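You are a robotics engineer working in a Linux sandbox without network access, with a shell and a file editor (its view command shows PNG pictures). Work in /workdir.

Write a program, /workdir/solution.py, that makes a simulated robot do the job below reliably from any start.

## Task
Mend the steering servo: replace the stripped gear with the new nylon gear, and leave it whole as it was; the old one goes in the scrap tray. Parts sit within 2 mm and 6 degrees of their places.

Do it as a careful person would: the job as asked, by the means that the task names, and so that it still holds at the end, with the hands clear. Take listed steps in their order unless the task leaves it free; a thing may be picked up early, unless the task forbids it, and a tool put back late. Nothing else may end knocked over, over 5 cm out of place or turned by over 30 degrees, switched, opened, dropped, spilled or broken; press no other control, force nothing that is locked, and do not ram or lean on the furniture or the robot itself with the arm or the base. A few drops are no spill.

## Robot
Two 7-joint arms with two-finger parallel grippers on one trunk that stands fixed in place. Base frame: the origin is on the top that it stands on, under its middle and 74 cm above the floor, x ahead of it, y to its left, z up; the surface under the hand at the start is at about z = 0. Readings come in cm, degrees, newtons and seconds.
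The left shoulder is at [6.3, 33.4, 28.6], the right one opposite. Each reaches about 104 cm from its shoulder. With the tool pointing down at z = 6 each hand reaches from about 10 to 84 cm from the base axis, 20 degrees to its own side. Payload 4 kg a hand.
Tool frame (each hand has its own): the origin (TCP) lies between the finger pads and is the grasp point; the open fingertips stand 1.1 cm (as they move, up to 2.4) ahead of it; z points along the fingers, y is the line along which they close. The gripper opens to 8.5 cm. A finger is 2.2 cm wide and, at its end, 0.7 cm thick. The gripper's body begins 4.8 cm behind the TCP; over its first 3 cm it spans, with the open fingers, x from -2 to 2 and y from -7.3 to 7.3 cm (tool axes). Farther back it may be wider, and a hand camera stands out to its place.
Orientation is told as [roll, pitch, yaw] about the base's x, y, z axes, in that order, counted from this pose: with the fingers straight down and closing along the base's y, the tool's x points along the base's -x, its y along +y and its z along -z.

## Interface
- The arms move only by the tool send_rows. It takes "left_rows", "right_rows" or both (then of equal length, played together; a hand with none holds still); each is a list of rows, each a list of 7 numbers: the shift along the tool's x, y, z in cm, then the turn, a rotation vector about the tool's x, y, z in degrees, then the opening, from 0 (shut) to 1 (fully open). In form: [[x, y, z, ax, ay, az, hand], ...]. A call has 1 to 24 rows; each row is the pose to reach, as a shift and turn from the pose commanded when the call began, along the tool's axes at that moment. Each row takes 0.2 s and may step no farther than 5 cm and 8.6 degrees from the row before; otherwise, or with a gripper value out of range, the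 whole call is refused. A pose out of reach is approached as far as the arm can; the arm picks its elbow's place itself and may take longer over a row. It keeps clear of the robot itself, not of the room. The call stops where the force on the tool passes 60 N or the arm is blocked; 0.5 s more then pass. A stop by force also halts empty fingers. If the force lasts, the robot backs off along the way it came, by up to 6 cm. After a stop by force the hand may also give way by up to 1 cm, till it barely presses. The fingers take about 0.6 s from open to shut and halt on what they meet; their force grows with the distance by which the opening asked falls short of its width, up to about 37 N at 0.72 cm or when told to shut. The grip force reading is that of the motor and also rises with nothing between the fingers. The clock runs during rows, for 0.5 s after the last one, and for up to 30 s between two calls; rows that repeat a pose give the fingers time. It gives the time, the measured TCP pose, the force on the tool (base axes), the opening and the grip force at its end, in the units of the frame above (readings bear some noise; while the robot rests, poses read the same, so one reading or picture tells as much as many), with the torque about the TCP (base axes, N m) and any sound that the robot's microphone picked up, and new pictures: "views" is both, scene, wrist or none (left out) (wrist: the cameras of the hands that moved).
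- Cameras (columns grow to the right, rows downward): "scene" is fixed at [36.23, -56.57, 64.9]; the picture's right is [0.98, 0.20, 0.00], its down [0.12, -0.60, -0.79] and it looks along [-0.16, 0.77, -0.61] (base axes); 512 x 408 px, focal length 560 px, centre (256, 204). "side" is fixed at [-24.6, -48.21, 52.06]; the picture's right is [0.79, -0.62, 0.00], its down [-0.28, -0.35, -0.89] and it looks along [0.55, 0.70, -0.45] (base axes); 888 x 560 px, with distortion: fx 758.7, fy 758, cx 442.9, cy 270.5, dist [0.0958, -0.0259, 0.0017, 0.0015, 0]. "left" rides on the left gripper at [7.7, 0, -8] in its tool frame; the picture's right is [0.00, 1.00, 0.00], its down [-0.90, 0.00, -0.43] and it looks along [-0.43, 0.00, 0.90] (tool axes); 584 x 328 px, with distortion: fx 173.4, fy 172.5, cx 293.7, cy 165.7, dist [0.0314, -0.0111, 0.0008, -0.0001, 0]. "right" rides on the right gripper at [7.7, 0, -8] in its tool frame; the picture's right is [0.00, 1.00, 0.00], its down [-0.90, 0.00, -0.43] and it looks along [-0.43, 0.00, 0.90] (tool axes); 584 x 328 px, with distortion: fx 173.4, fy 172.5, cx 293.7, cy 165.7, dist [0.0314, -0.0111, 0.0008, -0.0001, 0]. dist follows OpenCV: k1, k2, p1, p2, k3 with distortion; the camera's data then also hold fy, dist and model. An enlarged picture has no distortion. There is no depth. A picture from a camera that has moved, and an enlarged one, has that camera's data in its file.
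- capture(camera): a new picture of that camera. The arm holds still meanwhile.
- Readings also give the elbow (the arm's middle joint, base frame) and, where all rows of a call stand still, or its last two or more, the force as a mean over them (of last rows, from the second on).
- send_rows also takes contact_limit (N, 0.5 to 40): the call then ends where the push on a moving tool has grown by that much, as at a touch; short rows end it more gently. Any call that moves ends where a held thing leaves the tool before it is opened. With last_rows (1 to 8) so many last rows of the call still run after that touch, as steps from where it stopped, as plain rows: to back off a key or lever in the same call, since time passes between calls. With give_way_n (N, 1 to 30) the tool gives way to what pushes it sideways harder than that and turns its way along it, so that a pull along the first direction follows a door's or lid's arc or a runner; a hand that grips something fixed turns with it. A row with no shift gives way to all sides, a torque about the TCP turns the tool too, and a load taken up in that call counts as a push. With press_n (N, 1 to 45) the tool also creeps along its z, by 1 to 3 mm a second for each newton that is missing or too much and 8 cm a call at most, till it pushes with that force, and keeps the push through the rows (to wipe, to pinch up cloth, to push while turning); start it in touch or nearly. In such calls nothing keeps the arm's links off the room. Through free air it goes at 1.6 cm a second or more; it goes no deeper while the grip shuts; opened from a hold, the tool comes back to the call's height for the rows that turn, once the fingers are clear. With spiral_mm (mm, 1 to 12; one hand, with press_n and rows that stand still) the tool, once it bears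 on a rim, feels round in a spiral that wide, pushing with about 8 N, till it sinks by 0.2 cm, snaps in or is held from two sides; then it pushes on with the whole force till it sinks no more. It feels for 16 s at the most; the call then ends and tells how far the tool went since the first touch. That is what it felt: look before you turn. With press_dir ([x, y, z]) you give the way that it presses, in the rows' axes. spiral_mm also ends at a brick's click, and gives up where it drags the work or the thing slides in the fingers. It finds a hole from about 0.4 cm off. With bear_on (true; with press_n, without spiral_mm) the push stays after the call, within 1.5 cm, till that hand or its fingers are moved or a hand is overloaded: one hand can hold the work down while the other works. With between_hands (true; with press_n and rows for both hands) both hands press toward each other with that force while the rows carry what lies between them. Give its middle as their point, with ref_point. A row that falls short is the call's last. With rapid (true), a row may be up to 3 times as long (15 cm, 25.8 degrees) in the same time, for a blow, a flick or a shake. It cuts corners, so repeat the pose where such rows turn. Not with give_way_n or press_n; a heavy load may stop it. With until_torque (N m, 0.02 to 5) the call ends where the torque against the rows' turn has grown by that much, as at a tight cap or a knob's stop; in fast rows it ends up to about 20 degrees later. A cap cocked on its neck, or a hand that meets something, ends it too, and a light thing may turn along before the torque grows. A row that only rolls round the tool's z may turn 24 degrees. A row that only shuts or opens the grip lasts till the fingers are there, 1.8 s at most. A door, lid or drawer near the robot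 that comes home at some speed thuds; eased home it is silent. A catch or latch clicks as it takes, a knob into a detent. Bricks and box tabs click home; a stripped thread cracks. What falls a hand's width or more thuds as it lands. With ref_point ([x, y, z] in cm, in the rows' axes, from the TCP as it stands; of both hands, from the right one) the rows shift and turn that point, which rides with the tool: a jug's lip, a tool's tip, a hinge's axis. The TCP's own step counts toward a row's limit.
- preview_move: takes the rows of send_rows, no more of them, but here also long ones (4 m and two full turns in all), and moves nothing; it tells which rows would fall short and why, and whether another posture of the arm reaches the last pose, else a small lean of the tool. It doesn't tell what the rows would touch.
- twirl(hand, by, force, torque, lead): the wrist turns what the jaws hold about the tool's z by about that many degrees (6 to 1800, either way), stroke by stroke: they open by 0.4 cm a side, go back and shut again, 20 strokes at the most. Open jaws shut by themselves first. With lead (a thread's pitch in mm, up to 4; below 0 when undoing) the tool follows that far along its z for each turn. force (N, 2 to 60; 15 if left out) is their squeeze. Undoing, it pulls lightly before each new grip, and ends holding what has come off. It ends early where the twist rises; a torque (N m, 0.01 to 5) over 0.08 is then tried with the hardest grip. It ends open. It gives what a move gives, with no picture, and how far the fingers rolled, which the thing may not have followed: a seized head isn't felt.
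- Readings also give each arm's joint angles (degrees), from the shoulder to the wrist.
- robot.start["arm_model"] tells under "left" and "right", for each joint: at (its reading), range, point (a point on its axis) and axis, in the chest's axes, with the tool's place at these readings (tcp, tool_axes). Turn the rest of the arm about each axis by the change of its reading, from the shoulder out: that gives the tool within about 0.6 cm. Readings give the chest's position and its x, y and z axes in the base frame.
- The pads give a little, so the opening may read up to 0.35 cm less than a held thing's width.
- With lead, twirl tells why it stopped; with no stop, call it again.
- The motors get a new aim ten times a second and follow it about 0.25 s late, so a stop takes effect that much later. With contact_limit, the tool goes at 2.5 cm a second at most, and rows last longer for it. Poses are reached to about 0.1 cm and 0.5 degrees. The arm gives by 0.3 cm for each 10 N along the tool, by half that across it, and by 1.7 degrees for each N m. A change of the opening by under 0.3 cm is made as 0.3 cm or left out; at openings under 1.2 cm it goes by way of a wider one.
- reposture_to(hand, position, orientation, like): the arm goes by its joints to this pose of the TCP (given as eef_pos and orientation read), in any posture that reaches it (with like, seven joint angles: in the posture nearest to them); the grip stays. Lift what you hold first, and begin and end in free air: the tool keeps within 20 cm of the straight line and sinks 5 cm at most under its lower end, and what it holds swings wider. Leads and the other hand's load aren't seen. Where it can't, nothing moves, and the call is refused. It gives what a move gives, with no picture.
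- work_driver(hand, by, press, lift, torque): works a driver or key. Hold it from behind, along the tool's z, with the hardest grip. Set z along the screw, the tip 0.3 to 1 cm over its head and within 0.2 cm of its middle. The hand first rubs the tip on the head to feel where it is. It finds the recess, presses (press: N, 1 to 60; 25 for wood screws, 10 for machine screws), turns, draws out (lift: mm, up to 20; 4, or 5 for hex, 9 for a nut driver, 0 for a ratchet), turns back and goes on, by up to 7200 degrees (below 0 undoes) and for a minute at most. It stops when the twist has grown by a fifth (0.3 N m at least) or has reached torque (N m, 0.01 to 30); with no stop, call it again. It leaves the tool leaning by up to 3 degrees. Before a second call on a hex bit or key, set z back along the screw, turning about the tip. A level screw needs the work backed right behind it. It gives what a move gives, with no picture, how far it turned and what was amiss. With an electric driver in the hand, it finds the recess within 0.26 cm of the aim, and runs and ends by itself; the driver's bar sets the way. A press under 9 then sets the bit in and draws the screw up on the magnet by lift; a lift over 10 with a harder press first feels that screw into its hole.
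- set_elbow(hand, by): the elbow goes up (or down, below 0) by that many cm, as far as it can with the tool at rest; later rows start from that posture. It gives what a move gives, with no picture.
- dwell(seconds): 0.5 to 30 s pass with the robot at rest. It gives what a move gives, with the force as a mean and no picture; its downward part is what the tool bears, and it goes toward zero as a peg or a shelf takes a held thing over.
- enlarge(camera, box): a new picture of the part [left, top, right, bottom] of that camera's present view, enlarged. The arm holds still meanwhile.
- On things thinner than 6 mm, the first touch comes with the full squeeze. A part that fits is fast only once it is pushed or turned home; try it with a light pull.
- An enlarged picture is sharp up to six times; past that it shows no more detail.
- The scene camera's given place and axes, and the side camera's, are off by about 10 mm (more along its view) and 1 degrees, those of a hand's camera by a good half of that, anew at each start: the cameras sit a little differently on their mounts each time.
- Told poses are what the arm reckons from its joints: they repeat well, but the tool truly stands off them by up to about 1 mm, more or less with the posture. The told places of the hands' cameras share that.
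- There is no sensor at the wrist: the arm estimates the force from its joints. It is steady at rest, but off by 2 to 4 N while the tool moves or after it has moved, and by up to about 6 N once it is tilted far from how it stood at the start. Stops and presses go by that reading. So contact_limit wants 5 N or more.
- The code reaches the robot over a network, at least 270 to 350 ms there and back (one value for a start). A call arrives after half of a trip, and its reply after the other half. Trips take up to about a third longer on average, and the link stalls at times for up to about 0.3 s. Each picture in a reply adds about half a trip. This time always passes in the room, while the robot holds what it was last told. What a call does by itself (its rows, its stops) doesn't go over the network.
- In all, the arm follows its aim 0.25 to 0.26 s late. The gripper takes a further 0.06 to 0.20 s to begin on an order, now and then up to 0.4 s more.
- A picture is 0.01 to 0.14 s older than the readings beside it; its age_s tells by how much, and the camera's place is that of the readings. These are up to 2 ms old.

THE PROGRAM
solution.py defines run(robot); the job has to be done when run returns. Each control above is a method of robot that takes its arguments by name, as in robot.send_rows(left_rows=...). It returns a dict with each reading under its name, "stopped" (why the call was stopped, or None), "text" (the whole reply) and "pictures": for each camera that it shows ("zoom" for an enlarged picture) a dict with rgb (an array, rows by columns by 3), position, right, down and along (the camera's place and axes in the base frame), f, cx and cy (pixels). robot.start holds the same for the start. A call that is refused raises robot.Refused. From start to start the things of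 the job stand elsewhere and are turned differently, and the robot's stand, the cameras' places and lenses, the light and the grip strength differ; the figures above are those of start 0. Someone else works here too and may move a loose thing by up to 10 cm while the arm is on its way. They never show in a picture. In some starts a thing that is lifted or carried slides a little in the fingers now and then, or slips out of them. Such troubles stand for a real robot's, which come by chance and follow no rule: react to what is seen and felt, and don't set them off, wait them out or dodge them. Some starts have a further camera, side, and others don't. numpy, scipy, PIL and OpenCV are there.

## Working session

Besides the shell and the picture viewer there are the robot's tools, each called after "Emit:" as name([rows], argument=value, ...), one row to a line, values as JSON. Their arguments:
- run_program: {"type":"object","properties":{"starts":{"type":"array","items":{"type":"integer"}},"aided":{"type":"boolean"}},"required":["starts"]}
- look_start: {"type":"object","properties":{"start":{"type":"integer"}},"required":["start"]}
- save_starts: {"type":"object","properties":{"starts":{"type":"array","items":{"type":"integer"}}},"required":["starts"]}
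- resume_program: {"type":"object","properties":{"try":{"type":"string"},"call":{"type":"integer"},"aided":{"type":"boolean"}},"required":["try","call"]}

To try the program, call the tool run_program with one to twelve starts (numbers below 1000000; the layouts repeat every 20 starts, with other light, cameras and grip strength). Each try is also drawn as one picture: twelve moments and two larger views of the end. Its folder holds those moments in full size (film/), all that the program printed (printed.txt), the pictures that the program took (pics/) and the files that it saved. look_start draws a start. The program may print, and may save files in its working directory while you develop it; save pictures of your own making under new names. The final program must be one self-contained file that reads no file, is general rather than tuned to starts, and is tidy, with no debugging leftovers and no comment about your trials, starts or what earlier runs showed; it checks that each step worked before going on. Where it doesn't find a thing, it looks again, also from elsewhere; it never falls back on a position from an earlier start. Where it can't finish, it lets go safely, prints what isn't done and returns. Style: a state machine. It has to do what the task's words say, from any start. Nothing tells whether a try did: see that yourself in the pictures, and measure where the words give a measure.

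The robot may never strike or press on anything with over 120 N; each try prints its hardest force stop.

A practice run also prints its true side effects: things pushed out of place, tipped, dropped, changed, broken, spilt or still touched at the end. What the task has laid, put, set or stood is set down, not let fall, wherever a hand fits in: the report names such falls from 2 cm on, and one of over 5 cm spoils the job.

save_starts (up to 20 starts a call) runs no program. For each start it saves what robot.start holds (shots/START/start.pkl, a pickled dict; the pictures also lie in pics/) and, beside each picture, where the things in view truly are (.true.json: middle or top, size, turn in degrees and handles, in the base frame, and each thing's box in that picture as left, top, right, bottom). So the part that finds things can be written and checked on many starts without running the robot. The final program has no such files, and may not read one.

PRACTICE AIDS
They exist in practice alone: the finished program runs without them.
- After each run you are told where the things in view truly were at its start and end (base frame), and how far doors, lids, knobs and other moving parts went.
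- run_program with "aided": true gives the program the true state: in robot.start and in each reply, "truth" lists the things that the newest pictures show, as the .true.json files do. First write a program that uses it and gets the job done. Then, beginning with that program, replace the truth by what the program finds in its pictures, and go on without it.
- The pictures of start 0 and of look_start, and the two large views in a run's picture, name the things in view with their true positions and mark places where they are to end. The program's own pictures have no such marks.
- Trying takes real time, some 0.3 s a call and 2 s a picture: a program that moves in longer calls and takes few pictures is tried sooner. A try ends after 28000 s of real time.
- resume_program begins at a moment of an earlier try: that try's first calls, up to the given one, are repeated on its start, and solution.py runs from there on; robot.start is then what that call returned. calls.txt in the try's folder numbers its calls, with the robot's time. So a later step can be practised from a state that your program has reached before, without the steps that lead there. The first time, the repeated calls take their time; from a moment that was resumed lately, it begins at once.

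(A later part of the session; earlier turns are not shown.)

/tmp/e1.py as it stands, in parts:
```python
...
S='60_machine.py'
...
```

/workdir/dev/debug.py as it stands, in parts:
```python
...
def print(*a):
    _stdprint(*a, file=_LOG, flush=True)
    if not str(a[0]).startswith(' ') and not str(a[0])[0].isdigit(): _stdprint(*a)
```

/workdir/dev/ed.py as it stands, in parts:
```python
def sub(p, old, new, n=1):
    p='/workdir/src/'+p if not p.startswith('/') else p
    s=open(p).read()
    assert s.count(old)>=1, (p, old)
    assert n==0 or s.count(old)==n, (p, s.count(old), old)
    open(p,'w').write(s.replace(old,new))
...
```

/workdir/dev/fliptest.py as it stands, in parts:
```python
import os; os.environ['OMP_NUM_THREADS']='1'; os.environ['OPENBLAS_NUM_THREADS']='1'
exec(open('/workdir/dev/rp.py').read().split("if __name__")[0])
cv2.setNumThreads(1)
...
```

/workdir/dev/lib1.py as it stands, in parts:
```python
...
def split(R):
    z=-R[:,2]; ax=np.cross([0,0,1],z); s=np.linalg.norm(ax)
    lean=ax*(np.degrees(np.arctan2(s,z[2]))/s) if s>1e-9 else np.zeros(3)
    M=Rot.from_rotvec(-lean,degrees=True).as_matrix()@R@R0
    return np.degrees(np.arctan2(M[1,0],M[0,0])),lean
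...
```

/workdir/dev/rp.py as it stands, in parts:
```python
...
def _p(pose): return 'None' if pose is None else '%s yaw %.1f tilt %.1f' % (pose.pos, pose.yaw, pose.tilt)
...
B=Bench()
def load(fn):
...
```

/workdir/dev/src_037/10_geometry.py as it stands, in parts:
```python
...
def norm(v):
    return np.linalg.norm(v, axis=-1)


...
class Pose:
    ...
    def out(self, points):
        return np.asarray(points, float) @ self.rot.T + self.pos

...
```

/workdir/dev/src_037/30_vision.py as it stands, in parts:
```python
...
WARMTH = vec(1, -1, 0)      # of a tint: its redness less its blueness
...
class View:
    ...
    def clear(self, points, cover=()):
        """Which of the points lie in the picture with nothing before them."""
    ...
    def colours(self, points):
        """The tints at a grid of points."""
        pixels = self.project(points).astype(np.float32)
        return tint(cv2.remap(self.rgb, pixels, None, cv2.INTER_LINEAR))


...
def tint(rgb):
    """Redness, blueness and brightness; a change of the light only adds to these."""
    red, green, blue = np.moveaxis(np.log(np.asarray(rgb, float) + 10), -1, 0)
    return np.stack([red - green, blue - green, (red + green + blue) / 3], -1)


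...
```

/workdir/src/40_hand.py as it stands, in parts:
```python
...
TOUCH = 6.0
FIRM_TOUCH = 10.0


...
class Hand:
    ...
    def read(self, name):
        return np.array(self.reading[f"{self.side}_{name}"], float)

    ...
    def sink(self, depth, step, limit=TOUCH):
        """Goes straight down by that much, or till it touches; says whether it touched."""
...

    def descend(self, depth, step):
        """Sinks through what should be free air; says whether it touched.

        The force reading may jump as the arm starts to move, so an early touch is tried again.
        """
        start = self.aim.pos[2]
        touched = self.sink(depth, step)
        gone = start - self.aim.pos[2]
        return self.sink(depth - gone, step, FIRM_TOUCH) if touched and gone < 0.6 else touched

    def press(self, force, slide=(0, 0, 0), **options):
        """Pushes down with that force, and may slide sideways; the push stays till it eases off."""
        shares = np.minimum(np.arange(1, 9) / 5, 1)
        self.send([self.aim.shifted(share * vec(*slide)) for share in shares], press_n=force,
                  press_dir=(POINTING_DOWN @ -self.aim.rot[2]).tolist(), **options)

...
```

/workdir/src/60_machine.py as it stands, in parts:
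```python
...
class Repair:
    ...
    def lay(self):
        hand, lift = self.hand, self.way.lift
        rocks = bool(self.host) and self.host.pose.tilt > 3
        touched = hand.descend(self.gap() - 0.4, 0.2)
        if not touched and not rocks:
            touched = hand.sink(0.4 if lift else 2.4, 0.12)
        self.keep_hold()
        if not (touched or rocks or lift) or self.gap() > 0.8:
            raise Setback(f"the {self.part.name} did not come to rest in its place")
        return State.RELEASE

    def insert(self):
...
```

```bash
cd /workdir && sed -n 1,60p src/20_shapes.py; grep -n "class Block" -A45 src/10_geometry.py; cat dev/rp.py
```

```text
class Shape:
    """The edges of a part as sample points, and the blocks that make up its body.

    A sample has a point, a direction, the normals of the two faces that meet there,
    a radius if the edge is rounded and shows only as a silhouette, and the least
    cosine between a face's normal and the line of sight at which it shows.
    """

    def __init__(self, *blocks):
        self.blocks = list(blocks)
        self.samples = np.zeros((0, 14))

    def plus(self, other=None, shift=(0, 0, 0)):
        """A copy, to which another shape may be joined."""
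        other = other or Shape()
        shape = Shape(*self.blocks, *(block.shifted(shift) for block in other.blocks))
        shape.samples = np.vstack([self.samples, other.samples + np.pad(shift, (0, 11))])
        return shape

    def edge(self, points, direction, face_a, face_b, radius=0.0, least=0.02):
        columns = np.broadcast_arrays(points, direction, face_a, face_b)
        rows = np.hstack([*columns, np.full((len(points), 2), (radius, least))])
        self.samples = np.vstack([self.samples, rows])
        return self

    def ring(self, radius, z, centre=(0, 0), facing=1, count=48):
        out = heading((np.arange(count) + 0.5) * 360 / count)
        return self.edge(vec(*centre, z) + radius * out, np.cross(UP, out), facing * UP, out)

    def line(self, start, end, face_a, face_b, radius=0.0, step=0.25):
        start, end = vec(*start), vec(*end)
        count = max(1, int(norm(end - start) / step + 0.5))
        share = (np.arange(count) + 0.5) / count
        return self.edge(start + share[:, None] * (end - start), unit(end - start),
                         face_a, face_b, radius)

    def rod(self, radius, low, high, centre=(0, 0), step=0.1):
        for side in (1, -1):
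            ends = [(*centre, low), (*centre, high)][::side]
            self.line(*ends, np.zeros(3), np.zeros(3), radius, step)
        return self

    def teeth(self, count, root, tip, z, facing=1, widths=(0.25, 0.25), phase=0.0, centre=(0, 0)):
        """The outline of a toothed face; from behind, only the tips of the teeth show."""
        land, gap = widths[0] / 2, widths[1] / 2
        share = vec(gap - 0.5, -land, land, 0.5 - gap, 0.5 + gap)
        angles = (np.arange(count)[:, None] + share) * 360 / count + phase
        corners = heading(angles) * vec(root, tip, tip, root, root)[:, None] + vec(*centre, z)
        for k in range(4):
            along = unit(corners[:, k + 1] - corners[:, k])
            flank, least = (np.cross(along, UP), 0.02) if k == 1 else (facing * UP, 0.25)
            self.edge(corners[:, k:k + 2].mean(1), along, facing * UP, flank, 0.0, least)
        return self

    def ridges(self, count, radius, low, high):
        """The stripes that a ring of teeth shows from the side."""
        out = heading(np.arange(count) * 360 / count)
        for z in np.linspace(low, high, 4)[1:-1]:
            self.edge(radius * out + z * UP, UP, out, out, 0.0, 0.8)
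        return self
118:class Block:
119-    """An upright box, or with one half width a cylinder, in some frame."""
120-
121-    def __init__(self, half, low, high, centre=(0, 0)):
122-        self.round = np.isscalar(half)
123-        self.half = vec(*np.broadcast_to(half, 2), (high - low) / 2)
124-        self.centre = vec(*centre, (high + low) / 2)
125-
126-    def shifted(self, shift):
127-        block = Block(self.half[0] if self.round else self.half[:2], -self.half[2], self.half[2])
128-        block.centre = self.centre + shift
129-        return block
130-
131-    def corners(self):
132-        """Points along the rims of the bottom and of the top."""
133-        rim = heading(np.arange(0, 360, 15 if self.round else 45))
134-        rim = rim if self.round else np.round(rim)
135-        return self.centre + self.half * np.vstack([rim - UP, rim + UP])
136-
137-    def distance(self, points):
138-        q = np.abs(points - self.centre)
139-        if self.round:
140-            q = np.stack([norm(q[..., :2]), q[..., 2]], -1) - self.half[1:]
141-        else:
142-            q = q - self.half
143-        return norm(np.maximum(q, 0)) + np.minimum(q.max(-1), 0)
144-
145-    def hides(self, points, eye):
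146-        """Which of the lines from the points to the eye pass through the block."""
147-        start, way = points - self.centre, eye - points
148-        way = np.where(np.abs(way) < 1e-9, 1e-9, way)
149-        a, b = (-self.half - start) / way, (self.half - start) / way
150-        enter = np.maximum(np.minimum(a, b).max(-1), 0)
151-        leave = np.minimum(np.maximum(a, b).min(-1), 1)
152-        hit = enter < leave
153-        if self.round:
154-            s, w = start[:, :2], way[:, :2]
155-            nearest = np.minimum(np.maximum(-(s * w).sum(-1) / (w * w).sum(-1), enter), leave)
156-            hit &= norm(s + nearest[:, None] * w) < self.half[0]
157-        return hit
158-
159-
import glob,pickle,json,sys,time
exec(''.join(open(f).read() for f in sorted(glob.glob('/workdir/src/*.py'))))
np.set_printoptions(precision=2,suppress=True,linewidth=200)
def P(t): return Pose(*t) if t is not None else None
def _p(pose): return 'None' if pose is None else '%s yaw %.1f tilt %.1f' % (pose.pos, pose.yaw, pose.tilt)
def BL(c):
    out=[]
    for f,bs in c:
        L=[]
        for r,h,ce in bs:
            b=Block(1.0,0,1); b.round,b.half,b.centre=r,h,ce; L.append(b)
        out.append((P(f),L))
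    return out
B=Bench()
def load(fn):
    d=pickle.load(open(fn,'rb'))
    told=P(d['told'])
    v=View(dict(rgb=cv2.imdecode(d['rgb'],1),position=told.pos,right=told.rot[:,0],down=told.rot[:,1],along=told.rot[:,2],f=d['f'],cx=d['centre'][0]+.5,cy=d['centre'][1]+.5),cover=BL(d['vcover']))
    v.pose=P(d['pose'])
    for p in B.parts:
        p.host,p.place=(B.servo,p.home) if p.name in d['seated'] else (None,None)
    th=next(t for t in B.things if t.name==d['name'])
    d.update(view=v,thing=th,model=B.appearance(th),guesses=[P(g) for g in d['guesses']],cover=BL(d['cover']),result=P(d['result']))
    return d
def draw(model, pose, view, cover, text, k=1):
    im = cv2.resize(view.rgb,None,fx=k,fy=k,interpolation=cv2.INTER_CUBIC)
    if pose is not None:
        p, d = model.detail.seen(pose, view, cover); idx = list(map(tuple, p)); m = Match(model.detail, pose, view, 0.04, 0.015, cover)
        ok = set(map(tuple, m.points[np.abs(m.errors(pose)) < 1.2])) if len(m.points) else set()
        if len(p):
            px, n = view.normals(pose.out(p), d @ pose.rot.T); px=(px+.5)*k-.5
            for q, nn, i in zip(px, n, idx):
                t = vec(nn[1], -nn[0]) * 1.2*k
                cv2.line(im, tuple(((q - t) * 16).astype(int)), tuple(((q + t) * 16).astype(int)), (0, 255, 0) if i in ok else (255, 0, 255), 1, cv2.LINE_AA, 4)
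    cv2.putText(im, text, (4, im.shape[0]-7), 0, 0.5, (255, 255, 0), 1)
    return im
if __name__=='__main__':
    for fn in sys.argv[1:]:
        d=load(fn); t=time.time(); f=locate(d['model'],d['view'],d['guesses'],d['radius'],d['slack'],d['cover'])
        dd = 9 if f.pose is None or d['result'] is None else norm(f.pose.pos-d['result'].pos)
        if len(sys.argv)<12 or dd>0.05 or abs(f.share-d['share'])>0.06: print(fn[-22:],d['name'],'n',len(d['guesses']),'was %.2f'%d['share'],_p(d['result']),'| now %.2f'%f.share,_p(f.pose),'%.1fs'%(time.time()-t))
```

```bash
cd /workdir && python - <<'E'
import sys
sys.path.insert(0,'/workdir/dev')
from ed import *
s=open('src/40_hand.py').read()
a=s.index('    def descend('); b=s.index('    def press(')
open('src/40_hand.py','w').write((s[:a]+s[b:]).replace('FIRM_TOUCH = 10.0\n',''))
sub('60_machine.py','hand.descend(','hand.sink(',2)
E
grep -n "descend\|FIRM" src/*; ls runs/037_start155 | grep -v "^L" ; sed -n 1,12p runs/037_start155/calls.txt | cut -c1-300; dev/show.sh 037_start155 330 425 | cut -c1-200 | grep -v "^ send" | tail -42; grep -n "leant" -B6 runs/035_start143/log.txt | cut -c1-220
```

```text
calls.txt
film
film.png
log.txt
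pics
printed.txt
solution.py
1 0.2 s preview_move
2 5.1 s send_rows
3 5.4 s preview_move
4 6.6 s send_rows
5 9.0 s send_rows
6 9.3 s enlarge
7 9.8 s preview_move
8 11.9 s send_rows
9 13.5 s send_rows
10 13.8 s enlarge
11 17.6 s preview_move
12 19.0 s send_rows
 332.1 ALIGN right nylon gear -> servo
 L066 n=1 share 0.76 [41.03 11.31  7.74] yaw 94.7 tilt 0.1
 nylon gear in hand: [-0.28  0.06 -2.64] yaw -136.3 tilt 1.0 [-1.    0.01  0.  ]
 336.9 INSERT right nylon gear -> servo
 343.3 VERIFY right nylon gear -> servo
 L067 n=1 share 0.73 [41.01 11.26  5.48] yaw 94.8 tilt 0.2
 nylon gear in hand: [-0.31  0.02 -2.65] yaw -136.2 tilt 1.1 [-1.09 -0.16  0.  ]
 343.3 RELEASE right nylon gear -> servo
 L068 n=1 share 0.59 [41.04 11.23  1.1 ] yaw -128.6 tilt 0.0
 L069 n=1 share 0.90 [41.05 11.29  5.54] yaw 94.6 tilt 0.1
 nylon gear in servo: [-0.03 -0.02  4.4 ] yaw -136.7 tilt 0.0 
 348.6 PLAN right output gear -> servo
 grasp [25.29  1.25  4.67] yaw -119.2 tilt 0.0 berth [39.98  9.9   5.5 ] yaw -125.0 tilt 0.0 goal [39.73  9.59  8.57] yaw -128.7 tilt 0.0 lift 0.0
 348.6 APPROACH right output gear -> servo
 L070 n=1 share 0.87 [25.5   1.65  1.77] yaw -115.5 tilt 0.1
 output gear in peg: [-0.01  0.04  0.5 ] yaw -115.5 tilt 0.0 
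 L071 n=1 share 0.85 [25.48  1.6   1.68] yaw -115.5 tilt 0.3
 output gear in peg: [-0.02  0.    0.5 ] yaw -115.5 tilt 0.0 
 356.0 GRASP right output gear -> servo
 366.9 CARRY right output gear -> servo
 L072 n=1 share 0.60 [41.06 11.22  1.1 ] yaw -128.9 tilt 0.0
 L073 n=1 share 0.72 [40.06  9.86 10.98] yaw -125.2 tilt 0.4
 output gear in hand: [-0.44  0.04 -2.98] yaw 3.1 tilt 0.6 [-0.59  0.24  0.  ]
 369.1 ALIGN right output gear -> servo
 L074 n=1 share 0.73 [40.02  9.82  7.45] yaw -125.2 tilt 0.3
 output gear in hand: [-0.44  0.07 -2.96] yaw 3.1 tilt 0.6 [-0.6  0.2  0. ]
 374.0 INSERT right output gear -> servo
 378.8 VERIFY right output gear -> servo
 L075 n=1 share 0.75 [39.99  9.88  5.49] yaw -125.1 tilt 0.4
 output gear in hand: [-0.46  0.07 -2.97] yaw 3.2 tilt 0.5 [-0.49  0.13  0.  ]
 378.8 RELEASE right output gear -> servo
 L076 n=1 share 0.55 [41.08 11.23  1.1 ] yaw -128.9 tilt 0.0
 L077 n=1 share 0.85 [40.04  9.94  5.56] yaw -125.1 tilt 0.1
 output gear in servo: [ 1.69 -0.01  4.4 ] yaw 3.7 tilt 0.0 
 384.1 PLAN right gear cover -> servo
 384.1 SWAP right gear cover -> servo
 424.2 PLAN left gear cover -> servo
 424.2 SWAP left gear cover -> servo
 391.9 SEARCH right gear cover -> servo
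 L093 n=1088 share 0.46 [29.47 -3.75  6.  ] yaw 179.3 tilt 171.6
 leaflet [12.95 -0.02]
243-      L082 n=1 share 0.91 [ 18.75 -13.8    1.08] yaw -139.8 tilt 0.2 (0.1s)
244-      L083 n=1 share 0.38 [ 19.42 -14.05   1.31] yaw 46.0 tilt 5.9 (0.1s)
245-      L084 n=728 share 0.43 [ 18.69 -13.41   3.09] yaw 79.2 tilt 81.0 (1.2s)
246- 474.6 PLAN right gear cover -> servo
247-      grasp [ 19.58 -14.75   4.51] yaw -80.0 tilt 24.6 berth [ 17.25 -13.49   5.11] yaw -180.0 tilt 90.0 goal [ 18.97 -13.49   6.39] yaw -0.0 tilt 9.9 lift 0.0 (0.4s)
248- 474.6 APPROACH right gear cover -> None
249:      send  at [ 19.95 -14.71  14.42] err [0.37 0.04 0.42] F [-2.3 -2.   2. ] w 4.62 ['the right upper arm leant on something, up to 71 N', 'hardest press of base, trunk or arm so far: 71 N', 'stopped in row 12 (righ
```

```bash
cd /workdir && grep -n "DROP" -A75 runs/037_start155/log.txt | cut -c1-230 | sed 's/"stopped in row \([0-9]*\).*/r\1/' | grep -v "   send\|in servo\|in hand" | head -60; grep -n "384.1 PLAN" -A40 runs/037_start155/log.txt | cut -c1-200 | head -44
```

```text
66:DROP ('gear cover', None)
67- 131.8 CARRY right gear cover -> None
68-CARRY: the gear cover left the fingers
69- 131.8 RECOVER right gear cover -> None
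70-      TRUE steering servo [41.0, 11.2, 4.2] -129.0 0; brass gear [42.0, 12.5, 6.0] -129.0 0; nylon gear [22.3, 12.2, 0.8] -149.0 0; output gear [39.9, 9.9, 7.1] -129.0 0; gear cover [29.1, 10.6, 2.9] -118.0 90; blue servo horn 
71- 131.8 SEARCH right gear cover -> None
72-      L028 n=360 share 0.58 [29.55 -4.83  2.73] yaw -155.0 tilt 93.8 (6.7s)
73-         gear cover in scrap tray: [0.26 1.11 1.88] yaw 178.4 tilt 93.7 
74-      leaflet [12.95 -0.02]
75- 135.5 PLAN right gear cover -> None
76-      grasp [29.04 -3.53  3.16] yaw -64.4 tilt 0.5 berth [31.14  3.42  2.85] yaw 170.0 tilt 90.0 goal [31.36  4.68  3.14] yaw -100.0 tilt 3.8 lift 0.0 (0.8s)
77- 135.5 APPROACH right gear cover -> None
78-      L029 n=60 share 0.68 [29.85 -5.72  1.15] yaw 26.3 tilt 1.3 (0.3s)
79-      L030 n=1 share 0.69 [29.84 -5.73  1.13] yaw 26.3 tilt 0.5 (0.1s)
80-      L031 n=1 share 0.58 [29.41 -4.81  3.08] yaw -154.6 tilt 92.3 (6.3s)
81-         gear cover in scrap tray: [0.03 0.97 1.8 ] yaw 179.6 tilt 92.6 
82-      L032 n=1 share 0.45 [29.36 -4.96  2.89] yaw -150.9 tilt 97.2 (6.1s)
83- 159.2 PLAN right output gear -> peg
84-      grasp [39.7   9.68  8.57] yaw -129.1 tilt 0.0 berth [25.46  1.56  1.6 ] yaw -120.0 tilt 0.0 goal [25.26  1.21  4.67] yaw -120.0 tilt 0.0 lift 0.0 (0.7s)
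85- 159.2 APPROACH right output gear -> peg
86-      L033 n=1 share 0.56 [41.03 11.23  1.1 ] yaw -128.8 tilt 0.0 (0.2s)
87-      L034 n=1 share 0.83 [39.97  9.95  5.57] yaw -125.3 tilt 0.1 (0.2s)
89- 173.1 GRASP right output gear -> peg
91- 184.1 CARRY right output gear -> peg
92-      L035 n=1 share 0.85 [25.46  1.55  1.1 ] yaw 7.1 tilt 0.0 (0.1s)
93-      L036 n=1 share 0.69 [25.5   1.58 10.85] yaw -119.9 tilt 0.3 (0.2s)
95- 186.3 ALIGN right output gear -> peg
96-      L037 n=1 share 0.74 [25.49  1.59  3.25] yaw -115.1 tilt 0.3 (0.2s)
98-ALIGN: the output gear slid in the fingers
99- 189.8 RECOVER right output gear -> peg
100-      TRUE steering servo [41.0, 11.2, 4.2] -129.0 0; nylon gear [22.3, 12.2, 0.8] -149.0 0; output gear [25.4, 1.6, 4.9] -139.0 0; gear cover [29.1, 10.6, 2.9] -118.0 90; blue servo horn [48.7, 20.4, 1.8] -130.0 0; leaflet [5
101- 195.2 PLAN right output gear -> peg
102-      grasp [25.27  1.35 14.02] yaw -119.8 tilt 0.6 berth [25.46  1.55  1.6 ] yaw -115.4 tilt 0.0 goal [25.23  1.3   4.65] yaw -120.0 tilt 0.5 lift 0.0 (0.1s)
103- 195.2 CARRY right output gear -> peg
104-      L038 n=1 share 0.85 [25.47  1.55  1.1 ] yaw -7.7 tilt 0.0 (0.1s)
105-      L039 n=1 share 0.72 [25.45  1.55 10.92] yaw -115.1 tilt 0.2 (0.2s)
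107- 196.7 ALIGN right output gear -> peg
108-      L040 n=1 share 0.76 [25.53  1.58  3.21] yaw -115.6 tilt 0.3 (0.2s)
110- 202.1 INSERT right output gear -> peg
112- 206.4 VERIFY right output gear -> peg
113-      L041 n=1 share 0.76 [25.46  1.58  1.61] yaw -115.6 tilt 0.3 (0.2s)
115- 206.4 RELEASE right output gear -> peg
116-      L042 n=1 share 0.87 [25.52  1.66  1.76] yaw -115.5 tilt 0.1 (0.2s)
117-         output gear in peg: [0.01 0.04 0.5 ] yaw -115.5 tilt 0.0 
118- 211.9 PLAN right stripped gear -> scrap tray
119-      grasp [40.77 10.92  8.11] yaw -129.0 tilt 0.0 berth [29.84 -5.74  1.93] yaw -60.0 tilt 0.0 goal [30.04 -6.09  4.54] yaw -60.0 tilt 0.0 lift 0.0 (1.3s)
120- 211.9 APPROACH right stripped gear -> scrap tray
121-      L043 n=1 share 0.58 [41.05 11.24  1.1 ] yaw -128.6 tilt 0.0 (0.2s)
122-      L044 n=1 share 0.68 [41.02 11.24  5.49] yaw -115.2 tilt 0.1 (0.2s)
124- 216.9 PLAN right stripped gear -> scrap tray
125-      grasp [40.77 10.93  8.11] yaw -128.8 tilt 0.0 berth [29.84 -5.74  1.93] yaw -46.4 tilt 0.0 goal [30.04 -6.09  4.54] yaw -60.0 tilt 0.0 lift 0.0 (1.4s)
126- 216.9 APPROACH right stripped gear -> scrap tray
127-      L045 n=1 share 0.59 [41.06 11.23  1.1 ] yaw -128.6 tilt 0.0 (0.2s)
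128-      L046 n=1 share 0.68 [41.02 11.23  5.47] yaw -115.2 tilt 0.1 (0.2s)
130- 221.7 GRASP right stripped gear -> scrap tray
132- 233.3 CARRY right stripped gear -> scrap tray
133-CARRY: something slipped out of the right hand
134- 235.7 RECOVER right stripped gear -> scrap tray
135-      TRUE steering servo [41.0, 11.2, 4.2] -129.0 0; brass gear [42.0, 12.5, 6.0] -129.0 0; nylon gear [22.3, 12.2, 0.8] -149.0 0; output gear [25.4, 1.6, 3.3] -139.0 0; gear cover [29.1, 10.6, 2.9] -118.0 90; blue servo horn
136- 235.7 SEARCH right stripped gear -> scrap tray
219: 384.1 PLAN right gear cover -> servo
220- 384.1 SWAP right gear cover -> servo
221-   5.1 CALIBRATE left gear cover -> servo
222-      L078 n=3 share 0.67 [41.21 11.18  0.37] yaw -129.0 tilt 0.1 (0.2s)
223-      mount [ 0.    0.37 -0.77] [0.29 0.05 0.02] [41.15 11.16  1.1 ] yaw -128.9 tilt 0.0 misfit 0.001
224-      L079 n=3 share 0.67 [41.11 11.13  1.18] yaw -129.0 tilt 0.2 (0.2s)
225-      L080 n=3 share 0.66 [41.14 11.43  0.76] yaw -128.9 tilt 0.5 (0.3s)
226-      mount [ 0.05  0.39 -0.93] [0.5  0.15 0.08] [41.05 11.19  1.1 ] yaw -128.9 tilt 0.0 misfit 0.017
227-      L081 n=3 share 0.67 [40.96 11.12  1.31] yaw -129.0 tilt 0.4 (0.2s)
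228-      L082 n=3 share 0.66 [41.04 11.27  0.88] yaw -128.9 tilt 0.2 (0.2s)
229-      L083 n=3 share 0.62 [41.01 11.29  1.01] yaw -129.1 tilt 0.6 (0.2s)
230-      mount [ 0.02  0.34 -0.95] [0.39 0.32 0.17] [41.  11.2  1.1] yaw -128.9 tilt 0.0 misfit 0.024
231-      L084 n=3 share 0.67 [40.92 11.15  1.33] yaw -129.0 tilt 0.5 (0.2s)
232-      L085 n=3 share 0.64 [40.97 11.27  0.9 ] yaw -129.0 tilt 0.5 (0.2s)
233-      L086 n=3 share 0.61 [40.99 11.25  1.03] yaw -129.1 tilt 0.4 (0.2s)
234-      L087 n=3 share 0.53 [40.82 11.11  0.47] yaw -129.0 tilt 0.3 (0.3s)
235-      mount [-0.    0.33 -1.09] [0.34 0.37 0.19] [41.   11.19  1.1 ] yaw -128.9 tilt 0.0 misfit 0.052
236-      L088 n=3 share 0.67 [40.89 11.12  1.45] yaw -129.0 tilt 0.5 (0.3s)
237-      L089 n=3 share 0.65 [40.97 11.23  1.02] yaw -129.0 tilt 0.6 (0.3s)
238-      L090 n=3 share 0.61 [41.03 11.23  1.16] yaw -129.2 tilt 0.3 (0.2s)
239-      L091 n=3 share 0.61 [40.92 11.2   0.83] yaw -129.0 tilt 0.6 (0.3s)
240-      L092 n=3 share 0.70 [41.   11.07  1.02] yaw -129.0 tilt 0.4 (0.3s)
241-      mount [ 0.01  0.35 -1.07] [0.43 0.36 0.17] [41.   11.18  1.1 ] yaw -128.9 tilt 0.0 misfit 0.047
242- 424.2 PLAN left gear cover -> servo
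243- 424.2 SWAP left gear cover -> servo
244- 391.9 SEARCH right gear cover -> servo
245-      L093 n=1088 share 0.46 [29.47 -3.75  6.  ] yaw 179.3 tilt 171.6 (7.7s)
246-      leaflet [12.95 -0.02]
247- 441.5 PLAN right gear cover -> servo
248-      grasp [30.17 -3.4   5.75] yaw -153.8 tilt 42.0 berth [30.27  4.75  5.11] yaw -180.0 tilt 90.0 goal [30.63  4.75  5.85] yaw 180.0 tilt 39.8 lift 0.0 (3.5s)
249- 441.5 APPROACH right gear cover -> None
250-      L094 n=1 share 0.57 [32.04 -3.27  3.87] yaw -160.1 tilt 40.5 (4.2s)
251- 463.8 PLAN right gear cover -> servo
252-      grasp [30.75 -3.67  6.34] yaw -160.3 tilt 21.0 berth [41.13 11.34  5.18] yaw -128.9 tilt 0.0 goal [41.4  11.68  7.92] yaw -128.9 tilt 19.5 lift 0.0 (0.1s)
253- 463.8 APPROACH right gear cover -> servo
254-      L095 n=1 share 0.45 [31.04 -4.23  4.16] yaw -156.1 tilt 46.3 (6.0s)
255- 472.0 PLAN right gear cover -> servo
256-      grasp [29.69 -5.12  6.38] yaw -154.9 tilt 21.6 berth [41.13 11.34  5.18] yaw -128.9 tilt 0.0 goal [41.5  11.79  7.93] yaw -128.9 tilt 25.0 lift 0.0 (0.1s)
257- 472.0 APPROACH right gear cover -> servo
258-      L096 n=1 share 0.43 [30.3  -4.1   4.57] yaw -157.8 tilt 46.5 (6.1s)
259- 480.5 PLAN right gear cover -> servo
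```

```bash
cd /workdir && cat > dev/tints.py <<'E'
exec(open('/workdir/dev/rp.py').read().split("if __name__")[0])
R={}
for fn in [f for p in sys.argv[1:] for f in sorted(glob.glob('/workdir/runs/%s*/L*.pkl'%p))]:
    d=pickle.load(open(fn,'rb'))
    if d['name'] in('servo','peg','scrap tray') or d['held']==d['name'] or d['share']<0.42: continue
    d=load(fn); v=d['view']; body=d['result'].out(d['thing'].model.core); shown=v.clear(body,d['cover'])
    if shown.mean()<0.4: continue
    seen=np.median(v.colours(body[None,shown])[0],0)
    R.setdefault(d['name'],[]).append((fn[14:-4],d['share'],seen,d['result']))
for t in B.parts:
    w=tint(t.model.colour); S=R[t.name]; a=np.array([s[2] for s in S]); dist=norm(a[:,:2]-w[:2])
    print(t.name,len(S),'wanted',w,'median',np.median(a,0),'dist 50/95/99',np.percentile(dist,[50,95,99]),'norm',norm(w[:2]))
    for i in np.argsort(-dist)[:14]: print('   ',S[i][0],'%.2f'%S[i][1],S[i][2],'d %.2f'%dist[i],'warm %.2f/%.2f'%(abs((a[i]-w)@WARMTH),0.3+0.5*abs(w@WARMTH)),_p(S[i][3]))
E
python dev/tints.py 031 035 036 037
```

```text
servo horn 380 wanted [-0.45  0.55  4.54] median [-0.42  0.55  4.59] dist 50/95/99 [0.09 0.73 1.09] norm 0.7122409080189631
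    035_start149/L030 0.67 [0.81 0.02 4.65] d 1.37 warm 1.80/0.80 [31.08 12.44  9.39] yaw 8.7 tilt 99.2
    035_start140/L023 0.54 [ 0.3  -0.41  4.64] d 1.22 warm 1.71/0.80 [15.87 22.48  2.18] yaw -94.5 tilt 68.9
    035_start152/L081 0.64 [ 0.21 -0.34  4.75] d 1.11 warm 1.55/0.80 [41.14 31.26  2.7 ] yaw 131.9 tilt 94.7
    035_start149/L023 0.60 [ 0.18 -0.34  4.96] d 1.09 warm 1.52/0.80 [19.39 20.8   2.74] yaw -96.8 tilt 113.4
    035_start149/L029 0.69 [ 0.18 -0.33  4.98] d 1.09 warm 1.52/0.80 [42.01 23.53  2.67] yaw 127.2 tilt 108.8
    035_start149/L024 0.54 [ 0.2  -0.32  4.65] d 1.09 warm 1.52/0.80 [40.18 18.04  2.13] yaw -115.3 tilt 81.4
    036_start149/L023 0.63 [ 0.18 -0.33  4.93] d 1.09 warm 1.52/0.80 [19.57 19.91  2.71] yaw -96.1 tilt 114.6
    035_start149/L025 0.57 [ 0.2  -0.32  4.64] d 1.08 warm 1.52/0.80 [39.65 14.85  2.19] yaw -78.9 tilt 80.9
    035_start149/L036 0.55 [ 0.19 -0.32  4.87] d 1.08 warm 1.51/0.80 [38.12  9.85  2.91] yaw 100.7 tilt 106.6
    035_start149/L031 0.62 [ 0.18 -0.3   4.83] d 1.06 warm 1.48/0.80 [38.48 28.15  2.5 ] yaw -60.0 tilt 92.0
    035_start149/L035 0.54 [ 0.15 -0.24  5.07] d 1.00 warm 1.40/0.80 [18.52 15.79  2.86] yaw -113.1 tilt 109.2
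    035_start150/L078 0.65 [ 0.07 -0.09  4.55] d 0.82 warm 1.16/0.80 [54.36 21.03  2.05] yaw -59.5 tilt 78.2
    035_start150/L085 0.63 [ 0.06 -0.09  4.64] d 0.82 warm 1.15/0.80 [54.62 20.81  2.1 ] yaw -59.6 tilt 78.0
    035_start150/L096 0.68 [ 0.06 -0.09  4.48] d 0.82 warm 1.15/0.80 [56.12 15.39  2.71] yaw 18.8 tilt 91.2
gear cover 299 wanted [ 1.01 -0.05  4.49] median [ 0.9  -0.03  4.58] dist 50/95/99 [0.14 1.04 1.42] norm 1.0085038923491065
    037_start155/L115 0.61 [ 0.17 -1.41  4.71] d 1.60 warm 0.53/0.83 [31.28 -5.62  8.75] yaw -154.3 tilt 119.3
    037_start155/L109 0.49 [ 0.18 -1.28  4.54] d 1.49 warm 0.41/0.83 [32.64 -4.95  3.74] yaw -63.1 tilt 158.7
    037_start155/L107 0.51 [ 0.16 -1.27  4.74] d 1.49 warm 0.38/0.83 [29.27 -6.84  7.34] yaw 171.7 tilt 128.8
    037_start155/L106 0.57 [ 0.17 -1.2   4.74] d 1.42 warm 0.31/0.83 [28.31 -8.14  7.23] yaw 121.7 tilt 125.9
    037_start155/L105 0.56 [ 0.18 -1.16  4.57] d 1.39 warm 0.29/0.83 [27.77 -8.36  7.34] yaw -44.4 tilt 130.2
    037_start155/L032 0.45 [ 0.19 -1.13  4.32] d 1.36 warm 0.27/0.83 [29.36 -4.96  2.89] yaw -150.9 tilt 97.2
    037_start155/L028 0.58 [ 0.15 -1.05  4.84] d 1.32 warm 0.14/0.83 [29.55 -4.83  2.73] yaw -155.0 tilt 93.8
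    037_start155/L031 0.58 [ 0.15 -1.05  4.78] d 1.32 warm 0.15/0.83 [29.41 -4.81  3.08] yaw -154.6 tilt 92.3
    037_start155/L103 0.59 [ 0.27 -1.08  4.06] d 1.27 warm 0.29/0.83 [31.15 -7.07  5.05] yaw 23.6 tilt 52.8
    035_start143/L084 0.43 [-0.2   0.17  4.37] d 1.22 warm 1.42/0.83 [ 18.69 -13.41   3.09] yaw 79.2 tilt 81.0
    037_start155/L094 0.57 [ 0.15 -0.89  4.76] d 1.20 warm 0.01/0.83 [32.04 -3.27  3.87] yaw -160.1 tilt 40.5
    037_start155/L093 0.46 [ 0.17 -0.8   4.67] d 1.13 warm 0.08/0.83 [29.47 -3.75  6.  ] yaw 179.3 tilt 171.6
    037_start155/L118 0.63 [ 0.21 -0.74  4.49] d 1.06 warm 0.11/0.83 [28.36 -6.59  2.13] yaw -167.9 tilt 31.3
    037_start155/L096 0.43 [ 0.17 -0.69  4.56] d 1.05 warm 0.20/0.83 [30.3  -4.1   4.57] yaw -157.8 tilt 46.5
output gear 266 wanted [ 0.03 -0.03  5.16] median [0.   0.   4.91] dist 50/95/99 [0.05 0.12 0.2 ] norm 0.04042122713440165
    031_start144/L064 0.88 [-0.17  0.05  4.86] d 0.21 warm 0.28/0.33 [19.69  8.07  5.62] yaw -147.8 tilt 0.2
    035_start144/L066 0.86 [-0.17  0.05  4.87] d 0.21 warm 0.28/0.33 [19.65  8.01  5.59] yaw -148.0 tilt 0.1
    031_start144/L058 0.88 [-0.16  0.05  4.87] d 0.21 warm 0.27/0.33 [16.32 -9.7   1.8 ] yaw -160.3 tilt 0.1
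    035_start144/L060 0.85 [-0.16  0.05  4.89] d 0.20 warm 0.27/0.33 [16.34 -9.74  1.8 ] yaw -160.2 tilt 0.0
    035_start144/L032 0.90 [-0.16  0.05  4.86] d 0.20 warm 0.26/0.33 [19.64  8.03  5.65] yaw -148.9 tilt 0.1
    031_start144/L032 0.87 [-0.16  0.04  4.9 ] d 0.20 warm 0.26/0.33 [19.69  8.09  5.64] yaw -147.9 tilt 0.2
    031_start144/L057 0.86 [-0.16  0.04  5.32] d 0.20 warm 0.25/0.33 [16.37 -9.72  1.91] yaw -160.3 tilt 0.3
    031_start144/L037 0.89 [-0.16  0.04  5.35] d 0.20 warm 0.25/0.33 [16.35 -9.73  1.91] yaw -160.3 tilt 0.3
    035_start144/L037 0.88 [-0.15  0.04  5.41] d 0.19 warm 0.25/0.33 [16.37 -9.72  1.87] yaw -160.2 tilt 0.2
    035_start144/L059 0.87 [-0.15  0.03  5.37] d 0.19 warm 0.23/0.33 [16.37 -9.74  1.92] yaw -160.1 tilt 0.3
    035_start150/L034 0.66 [ 0.14 -0.09  4.51] d 0.13 warm 0.17/0.33 [32.46  8.1   3.81] yaw -49.5 tilt 54.4
    036_start150/L079 0.84 [ 0.13 -0.1   4.25] d 0.12 warm 0.17/0.33 [39.18 15.89  5.51] yaw 136.8 tilt 0.1
    031_start147/L057 0.61 [-0.    0.09  4.37] d 0.12 warm 0.15/0.33 [27.55  2.66  1.61] yaw 143.9 tilt 65.1
    031_start147/L054 0.61 [0.   0.09 4.4 ] d 0.12 warm 0.14/0.33 [27.57  2.61  1.58] yaw 143.9 tilt 65.1
stripped gear 212 wanted [ 0.26 -0.37  4.52] median [ 0.23 -0.33  4.61] dist 50/95/99 [0.07 0.31 0.58] norm 0.45375882696819864
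    036_start154/L044 0.49 [ 0.28 -1.65  4.14] d 1.28 warm 1.30/0.62 [ 23.29 -12.48   5.81] yaw -54.3 tilt 72.7
    037_start154/L042 0.49 [ 0.27 -1.48  4.19] d 1.11 warm 1.12/0.62 [ 22.99 -11.86   6.22] yaw -180.0 tilt 72.2
    037_start155/L047 0.49 [-0.14  0.07  4.59] d 0.59 warm 0.83/0.62 [32.05 -1.97  7.94] yaw -30.5 tilt 87.8
    035_start145/L044 0.55 [ 0.16 -0.84  4.85] d 0.47 warm 0.37/0.62 [23.4   0.71  2.65] yaw -34.0 tilt 92.5
    035_start143/L042 0.50 [0.02 0.   3.83] d 0.45 warm 0.62/0.62 [32.13  1.05  5.68] yaw -24.3 tilt 75.8
    035_start144/L041 0.61 [-0.01 -0.18  4.69] d 0.33 warm 0.46/0.62 [21.08  8.81  5.5 ] yaw -137.3 tilt 0.2
    031_start144/L039 0.63 [ 0.   -0.18  4.66] d 0.32 warm 0.45/0.62 [21.1   8.86  5.49] yaw -137.3 tilt 0.1
    035_start144/L039 0.61 [ 0.   -0.18  4.6 ] d 0.32 warm 0.45/0.62 [21.08  8.81  5.49] yaw -137.3 tilt 0.2
    031_start144/L041 0.64 [ 0.   -0.18  4.76] d 0.32 warm 0.45/0.62 [21.09  8.86  5.51] yaw -137.3 tilt 0.2
    035_start144/L048 0.69 [ 0.   -0.19  4.57] d 0.31 warm 0.44/0.62 [ 24.27 -15.05   1.53] yaw -166.0 tilt 0.6
    031_start144/L083 0.68 [ 0.01 -0.19  4.64] d 0.31 warm 0.43/0.62 [ 24.27 -15.04   1.5 ] yaw -166.5 tilt 0.7
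    031_start144/L048 0.69 [ 0.01 -0.2   4.69] d 0.31 warm 0.43/0.62 [ 24.27 -15.07   1.53] yaw -166.5 tilt 0.7
    035_start144/L094 0.68 [ 0.01 -0.21  4.57] d 0.30 warm 0.41/0.62 [ 24.25 -15.07   1.46] yaw -165.9 tilt 0.4
    031_start149/L041 0.62 [ 0.17 -0.24  4.64] d 0.16 warm 0.22/0.62 [30.33 13.6   5.45] yaw -112.0 tilt 0.1
nylon gear 196 wanted [ 0.01 -0.05  5.52] median [-0.   -0.01  5.34] dist 50/95/99 [0.04 0.12 0.23] norm 0.04922638712240534
    035_start144/L058 0.85 [-0.19  0.07  5.25] d 0.23 warm 0.32/0.33 [21.15  8.86  5.56] yaw -47.1 tilt 0.1
    031_start144/L056 0.85 [-0.19  0.07  5.13] d 0.23 warm 0.32/0.33 [21.11  8.92  5.56] yaw -47.7 tilt 0.1
    035_start144/L050 0.90 [-0.19  0.06  5.19] d 0.23 warm 0.31/0.33 [ 11.95 -18.39   1.13] yaw -3.7 tilt 0.1
    031_start144/L020 0.86 [-0.19  0.06  5.39] d 0.23 warm 0.31/0.33 [ 12.02 -18.42   1.22] yaw -3.7 tilt 0.3
    031_start144/L050 0.90 [-0.19  0.06  5.2 ] d 0.23 warm 0.31/0.33 [ 11.95 -18.35   1.14] yaw -3.7 tilt 0.2
    035_start144/L020 0.88 [-0.19  0.06  5.39] d 0.23 warm 0.31/0.33 [ 12.   -18.43   1.22] yaw -3.7 tilt 0.1
    035_start144/L049 0.87 [-0.19  0.05  5.4 ] d 0.22 warm 0.30/0.33 [ 11.96 -18.36   1.16] yaw -3.7 tilt 0.0
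    031_start144/L049 0.87 [-0.18  0.03  5.48] d 0.21 warm 0.27/0.33 [ 11.92 -18.31   1.19] yaw -3.7 tilt 0.2
    031_start150/L050 0.90 [ 0.11 -0.11  4.81] d 0.12 warm 0.16/0.33 [16.86 -2.58  1.08] yaw -4.0 tilt 0.1
    035_start150/L047 0.92 [ 0.11 -0.11  4.76] d 0.12 warm 0.16/0.33 [16.87 -2.59  1.1 ] yaw -3.9 tilt 0.1
    036_start150/L047 0.91 [ 0.11 -0.1   4.82] d 0.12 warm 0.16/0.33 [16.87 -2.57  1.08] yaw -4.0 tilt 0.1
    035_start150/L046 0.93 [ 0.1  -0.09  5.17] d 0.10 warm 0.13/0.33 [16.88 -2.61  1.12] yaw -4.0 tilt 0.1
    031_start150/L049 0.91 [ 0.1  -0.09  5.14] d 0.10 warm 0.13/0.33 [16.88 -2.59  1.12] yaw -4.0 tilt 0.1
    036_start150/L046 0.93 [ 0.1  -0.09  5.14] d 0.10 warm 0.13/0.33 [16.87 -2.6   1.09] yaw -3.9 tilt 0.1
```

Emit:
save_starts(starts=[1000,1001,1002,1003,1004,1005,1006,1007,1008,1009,1010,1011,1012,1013,1014,1015,1016,1017,1018,1019])

```text
shots/1000: start.pkl, pics/000_scene.true.json, pics/000_right.true.json, pics/000_left.true.json, pics/000_side.true.json
shots/1001: start.pkl, pics/000_scene.true.json, pics/000_right.true.json, pics/000_left.true.json, pics/000_side.true.json
shots/1002: start.pkl, pics/000_scene.true.json, pics/000_right.true.json, pics/000_left.true.json, pics/000_side.true.json
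shots/1003: start.pkl, pics/000_scene.true.json, pics/000_right.true.json, pics/000_left.true.json, pics/000_side.true.json
shots/1004: start.pkl, pics/000_scene.true.json, pics/000_right.true.json, pics/000_left.true.json, pics/000_side.true.json
shots/1005: start.pkl, pics/000_scene.true.json, pics/000_right.true.json, pics/000_left.true.json, pics/000_side.true.json
shots/1006: start.pkl, pics/000_scene.true.json, pics/000_right.true.json, pics/000_left.true.json, pics/000_side.true.json
shots/1007: start.pkl, pics/000_scene.true.json, pics/000_right.true.json, pics/000_left.true.json, pics/000_side.true.json
shots/1008: start.pkl, pics/000_scene.true.json, pics/000_right.true.json, pics/000_left.true.json, pics/000_side.true.json
shots/1009: start.pkl, pics/000_scene.true.json, pics/000_right.true.json, pics/000_left.true.json, pics/000_side.true.json
shots/1010: start.pkl, pics/000_scene.true.json, pics/000_right.true.json, pics/000_left.true.json, pics/000_side.true.json
shots/1011: start.pkl, pics/000_scene.true.json, pics/000_right.true.json, pics/000_left.true.json, pics/000_side.true.json
shots/1012: start.pkl, pics/000_scene.true.json, pics/000_right.true.json, pics/000_left.true.json, pics/000_side.true.json
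shots/1013: start.pkl, pics/000_scene.true.json, pics/000_right.true.json, pics/000_left.true.json, pics/000_side.true.json
shots/1014: start.pkl, pics/000_scene.true.json, pics/000_right.true.json, pics/000_left.true.json, pics/000_side.true.json
shots/1015: start.pkl, pics/000_scene.true.json, pics/000_right.true.json, pics/000_left.true.json, pics/000_side.true.json
shots/1016: start.pkl, pics/000_scene.true.json, pics/000_right.true.json, pics/000_left.true.json, pics/000_side.true.json
shots/1017: start.pkl, pics/000_scene.true.json, pics/000_right.true.json, pics/000_left.true.json, pics/000_side.true.json
shots/1018: start.pkl, pics/000_scene.true.json, pics/000_right.true.json, pics/000_left.true.json, pics/000_side.true.json
shots/1019: start.pkl, pics/000_scene.true.json, pics/000_right.true.json, pics/000_left.true.json, pics/000_side.true.json
```

Emit:
save_starts(starts=[1020,1021,1022,1023,1024,1025,1026,1027,1028,1029,1030,1031,1032,1033,1034,1035,1036,1037,1038,1039])

```text
shots/1020: start.pkl, pics/000_scene.true.json, pics/000_right.true.json, pics/000_left.true.json, pics/000_side.true.json
shots/1021: start.pkl, pics/000_scene.true.json, pics/000_right.true.json, pics/000_left.true.json, pics/000_side.true.json
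shots/1022: start.pkl, pics/000_scene.true.json, pics/000_right.true.json, pics/000_left.true.json, pics/000_side.true.json
shots/1023: start.pkl, pics/000_scene.true.json, pics/000_right.true.json, pics/000_left.true.json, pics/000_side.true.json
shots/1024: start.pkl, pics/000_scene.true.json, pics/000_right.true.json, pics/000_left.true.json, pics/000_side.true.json
shots/1025: start.pkl, pics/000_scene.true.json, pics/000_right.true.json, pics/000_left.true.json, pics/000_side.true.json
shots/1026: start.pkl, pics/000_scene.true.json, pics/000_right.true.json, pics/000_left.true.json, pics/000_side.true.json
shots/1027: start.pkl, pics/000_scene.true.json, pics/000_right.true.json, pics/000_left.true.json, pics/000_side.true.json
shots/1028: start.pkl, pics/000_scene.true.json, pics/000_right.true.json, pics/000_left.true.json, pics/000_side.true.json
shots/1029: start.pkl, pics/000_scene.true.json, pics/000_right.true.json, pics/000_left.true.json, pics/000_side.true.json
shots/1030: start.pkl, pics/000_scene.true.json, pics/000_right.true.json, pics/000_left.true.json, pics/000_side.true.json
shots/1031: start.pkl, pics/000_scene.true.json, pics/000_right.true.json, pics/000_left.true.json, pics/000_side.true.json
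shots/1032: start.pkl, pics/000_scene.true.json, pics/000_right.true.json, pics/000_left.true.json, pics/000_side.true.json
shots/1033: start.pkl, pics/000_scene.true.json, pics/000_right.true.json, pics/000_left.true.json, pics/000_side.true.json
shots/1034: start.pkl, pics/000_scene.true.json, pics/000_right.true.json, pics/000_left.true.json, pics/000_side.true.json
shots/1035: start.pkl, pics/000_scene.true.json, pics/000_right.true.json, pics/000_left.true.json, pics/000_side.true.json
shots/1036: start.pkl, pics/000_scene.true.json, pics/000_right.true.json, pics/000_left.true.json, pics/000_side.true.json
shots/1037: start.pkl, pics/000_scene.true.json, pics/000_right.true.json, pics/000_left.true.json, pics/000_side.true.json
shots/1038: start.pkl, pics/000_scene.true.json, pics/000_right.true.json, pics/000_left.true.json, pics/000_side.true.json
shots/1039: start.pkl, pics/000_scene.true.json, pics/000_right.true.json, pics/000_left.true.json, pics/000_side.true.json
```

```bash
cd /workdir && ls shots | tr '\n' ' '; ls shots/1000 shots/1000/pics; python -c "
import json;d=json.load(open([__import__('glob').glob('shots/1000/pics/*scene*.true.json')][0][0]));print(str(d)[:900])"
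```

```text
0 1 10 1000 1001 1002 1003 1004 1005 1006 1007 1008 1009 1010 1011 1012 1013 1014 1015 1016 1017 1018 1019 1020 1021 1022 1023 1024 1025 1026 1027 1028 1029 1030 1031 1032 1033 1034 1035 1036 1037 1038 1039 11 12 13 14 15 16 17 18 19 2 3 4 5 6 7 8 9 shots/1000:
pics
start.pkl

shots/1000/pics:
000_left.json
000_left.png
000_left.true.json
000_right.json
000_right.png
000_right.true.json
000_scene.json
000_scene.png
000_scene.true.json
000_side.json
000_side.png
000_side.true.json
{'time_s': 0.0, 'things': [{'name': 'steering servo', 'centre': [27.2, 9.8, 4.2], 'size': [11.6, 7.2, 6.2], 'yaw': -100.0, 'tilt': 0, 'foot_top_z': [1.1, 7.3], 'box': [230, 236, 290, 286]}, {'name': 'nylon gear', 'centre': [23.6, -11.6, 1.9], 'size': [2.3, 2.3, 1.6], 'yaw': -4.0, 'tilt': 0, 'foot_top_z': [1.1, 2.7], 'box': [317, 335, 331, 349]}, {'name': 'gear cover', 'centre': [27.3, 10.0, 6.5], 'size': [8.0, 3.5, 2.5], 'yaw': -100.0, 'tilt': 0, 'foot_top_z': [5.2, 7.7], 'box': [241, 222, 278, 263]}, {'name': 'blue servo horn', 'centre': [26.9, 8.1, 8.5], 'size': [2.6, 2.6, 1.3], 'yaw': -100.0, 'tilt': 0, 'foot_top_z': [7.9, 9.2], 'box': [257, 235, 271, 247]}, {'name': 'scrap tray', 'top': [14.4, -2.9, 1.1], 'size': [7.6, 6.0], 'yaw': -15.0}, {'name': 'leaflet', 'centre': [50.9, 12.0, 13.3], 'size': [42.0, 19.3, 26.5], 'yaw': -94.0, 'tilt': 0, 'foot_top_z': [0.0, 26.5], 'box': [242, 51,
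```

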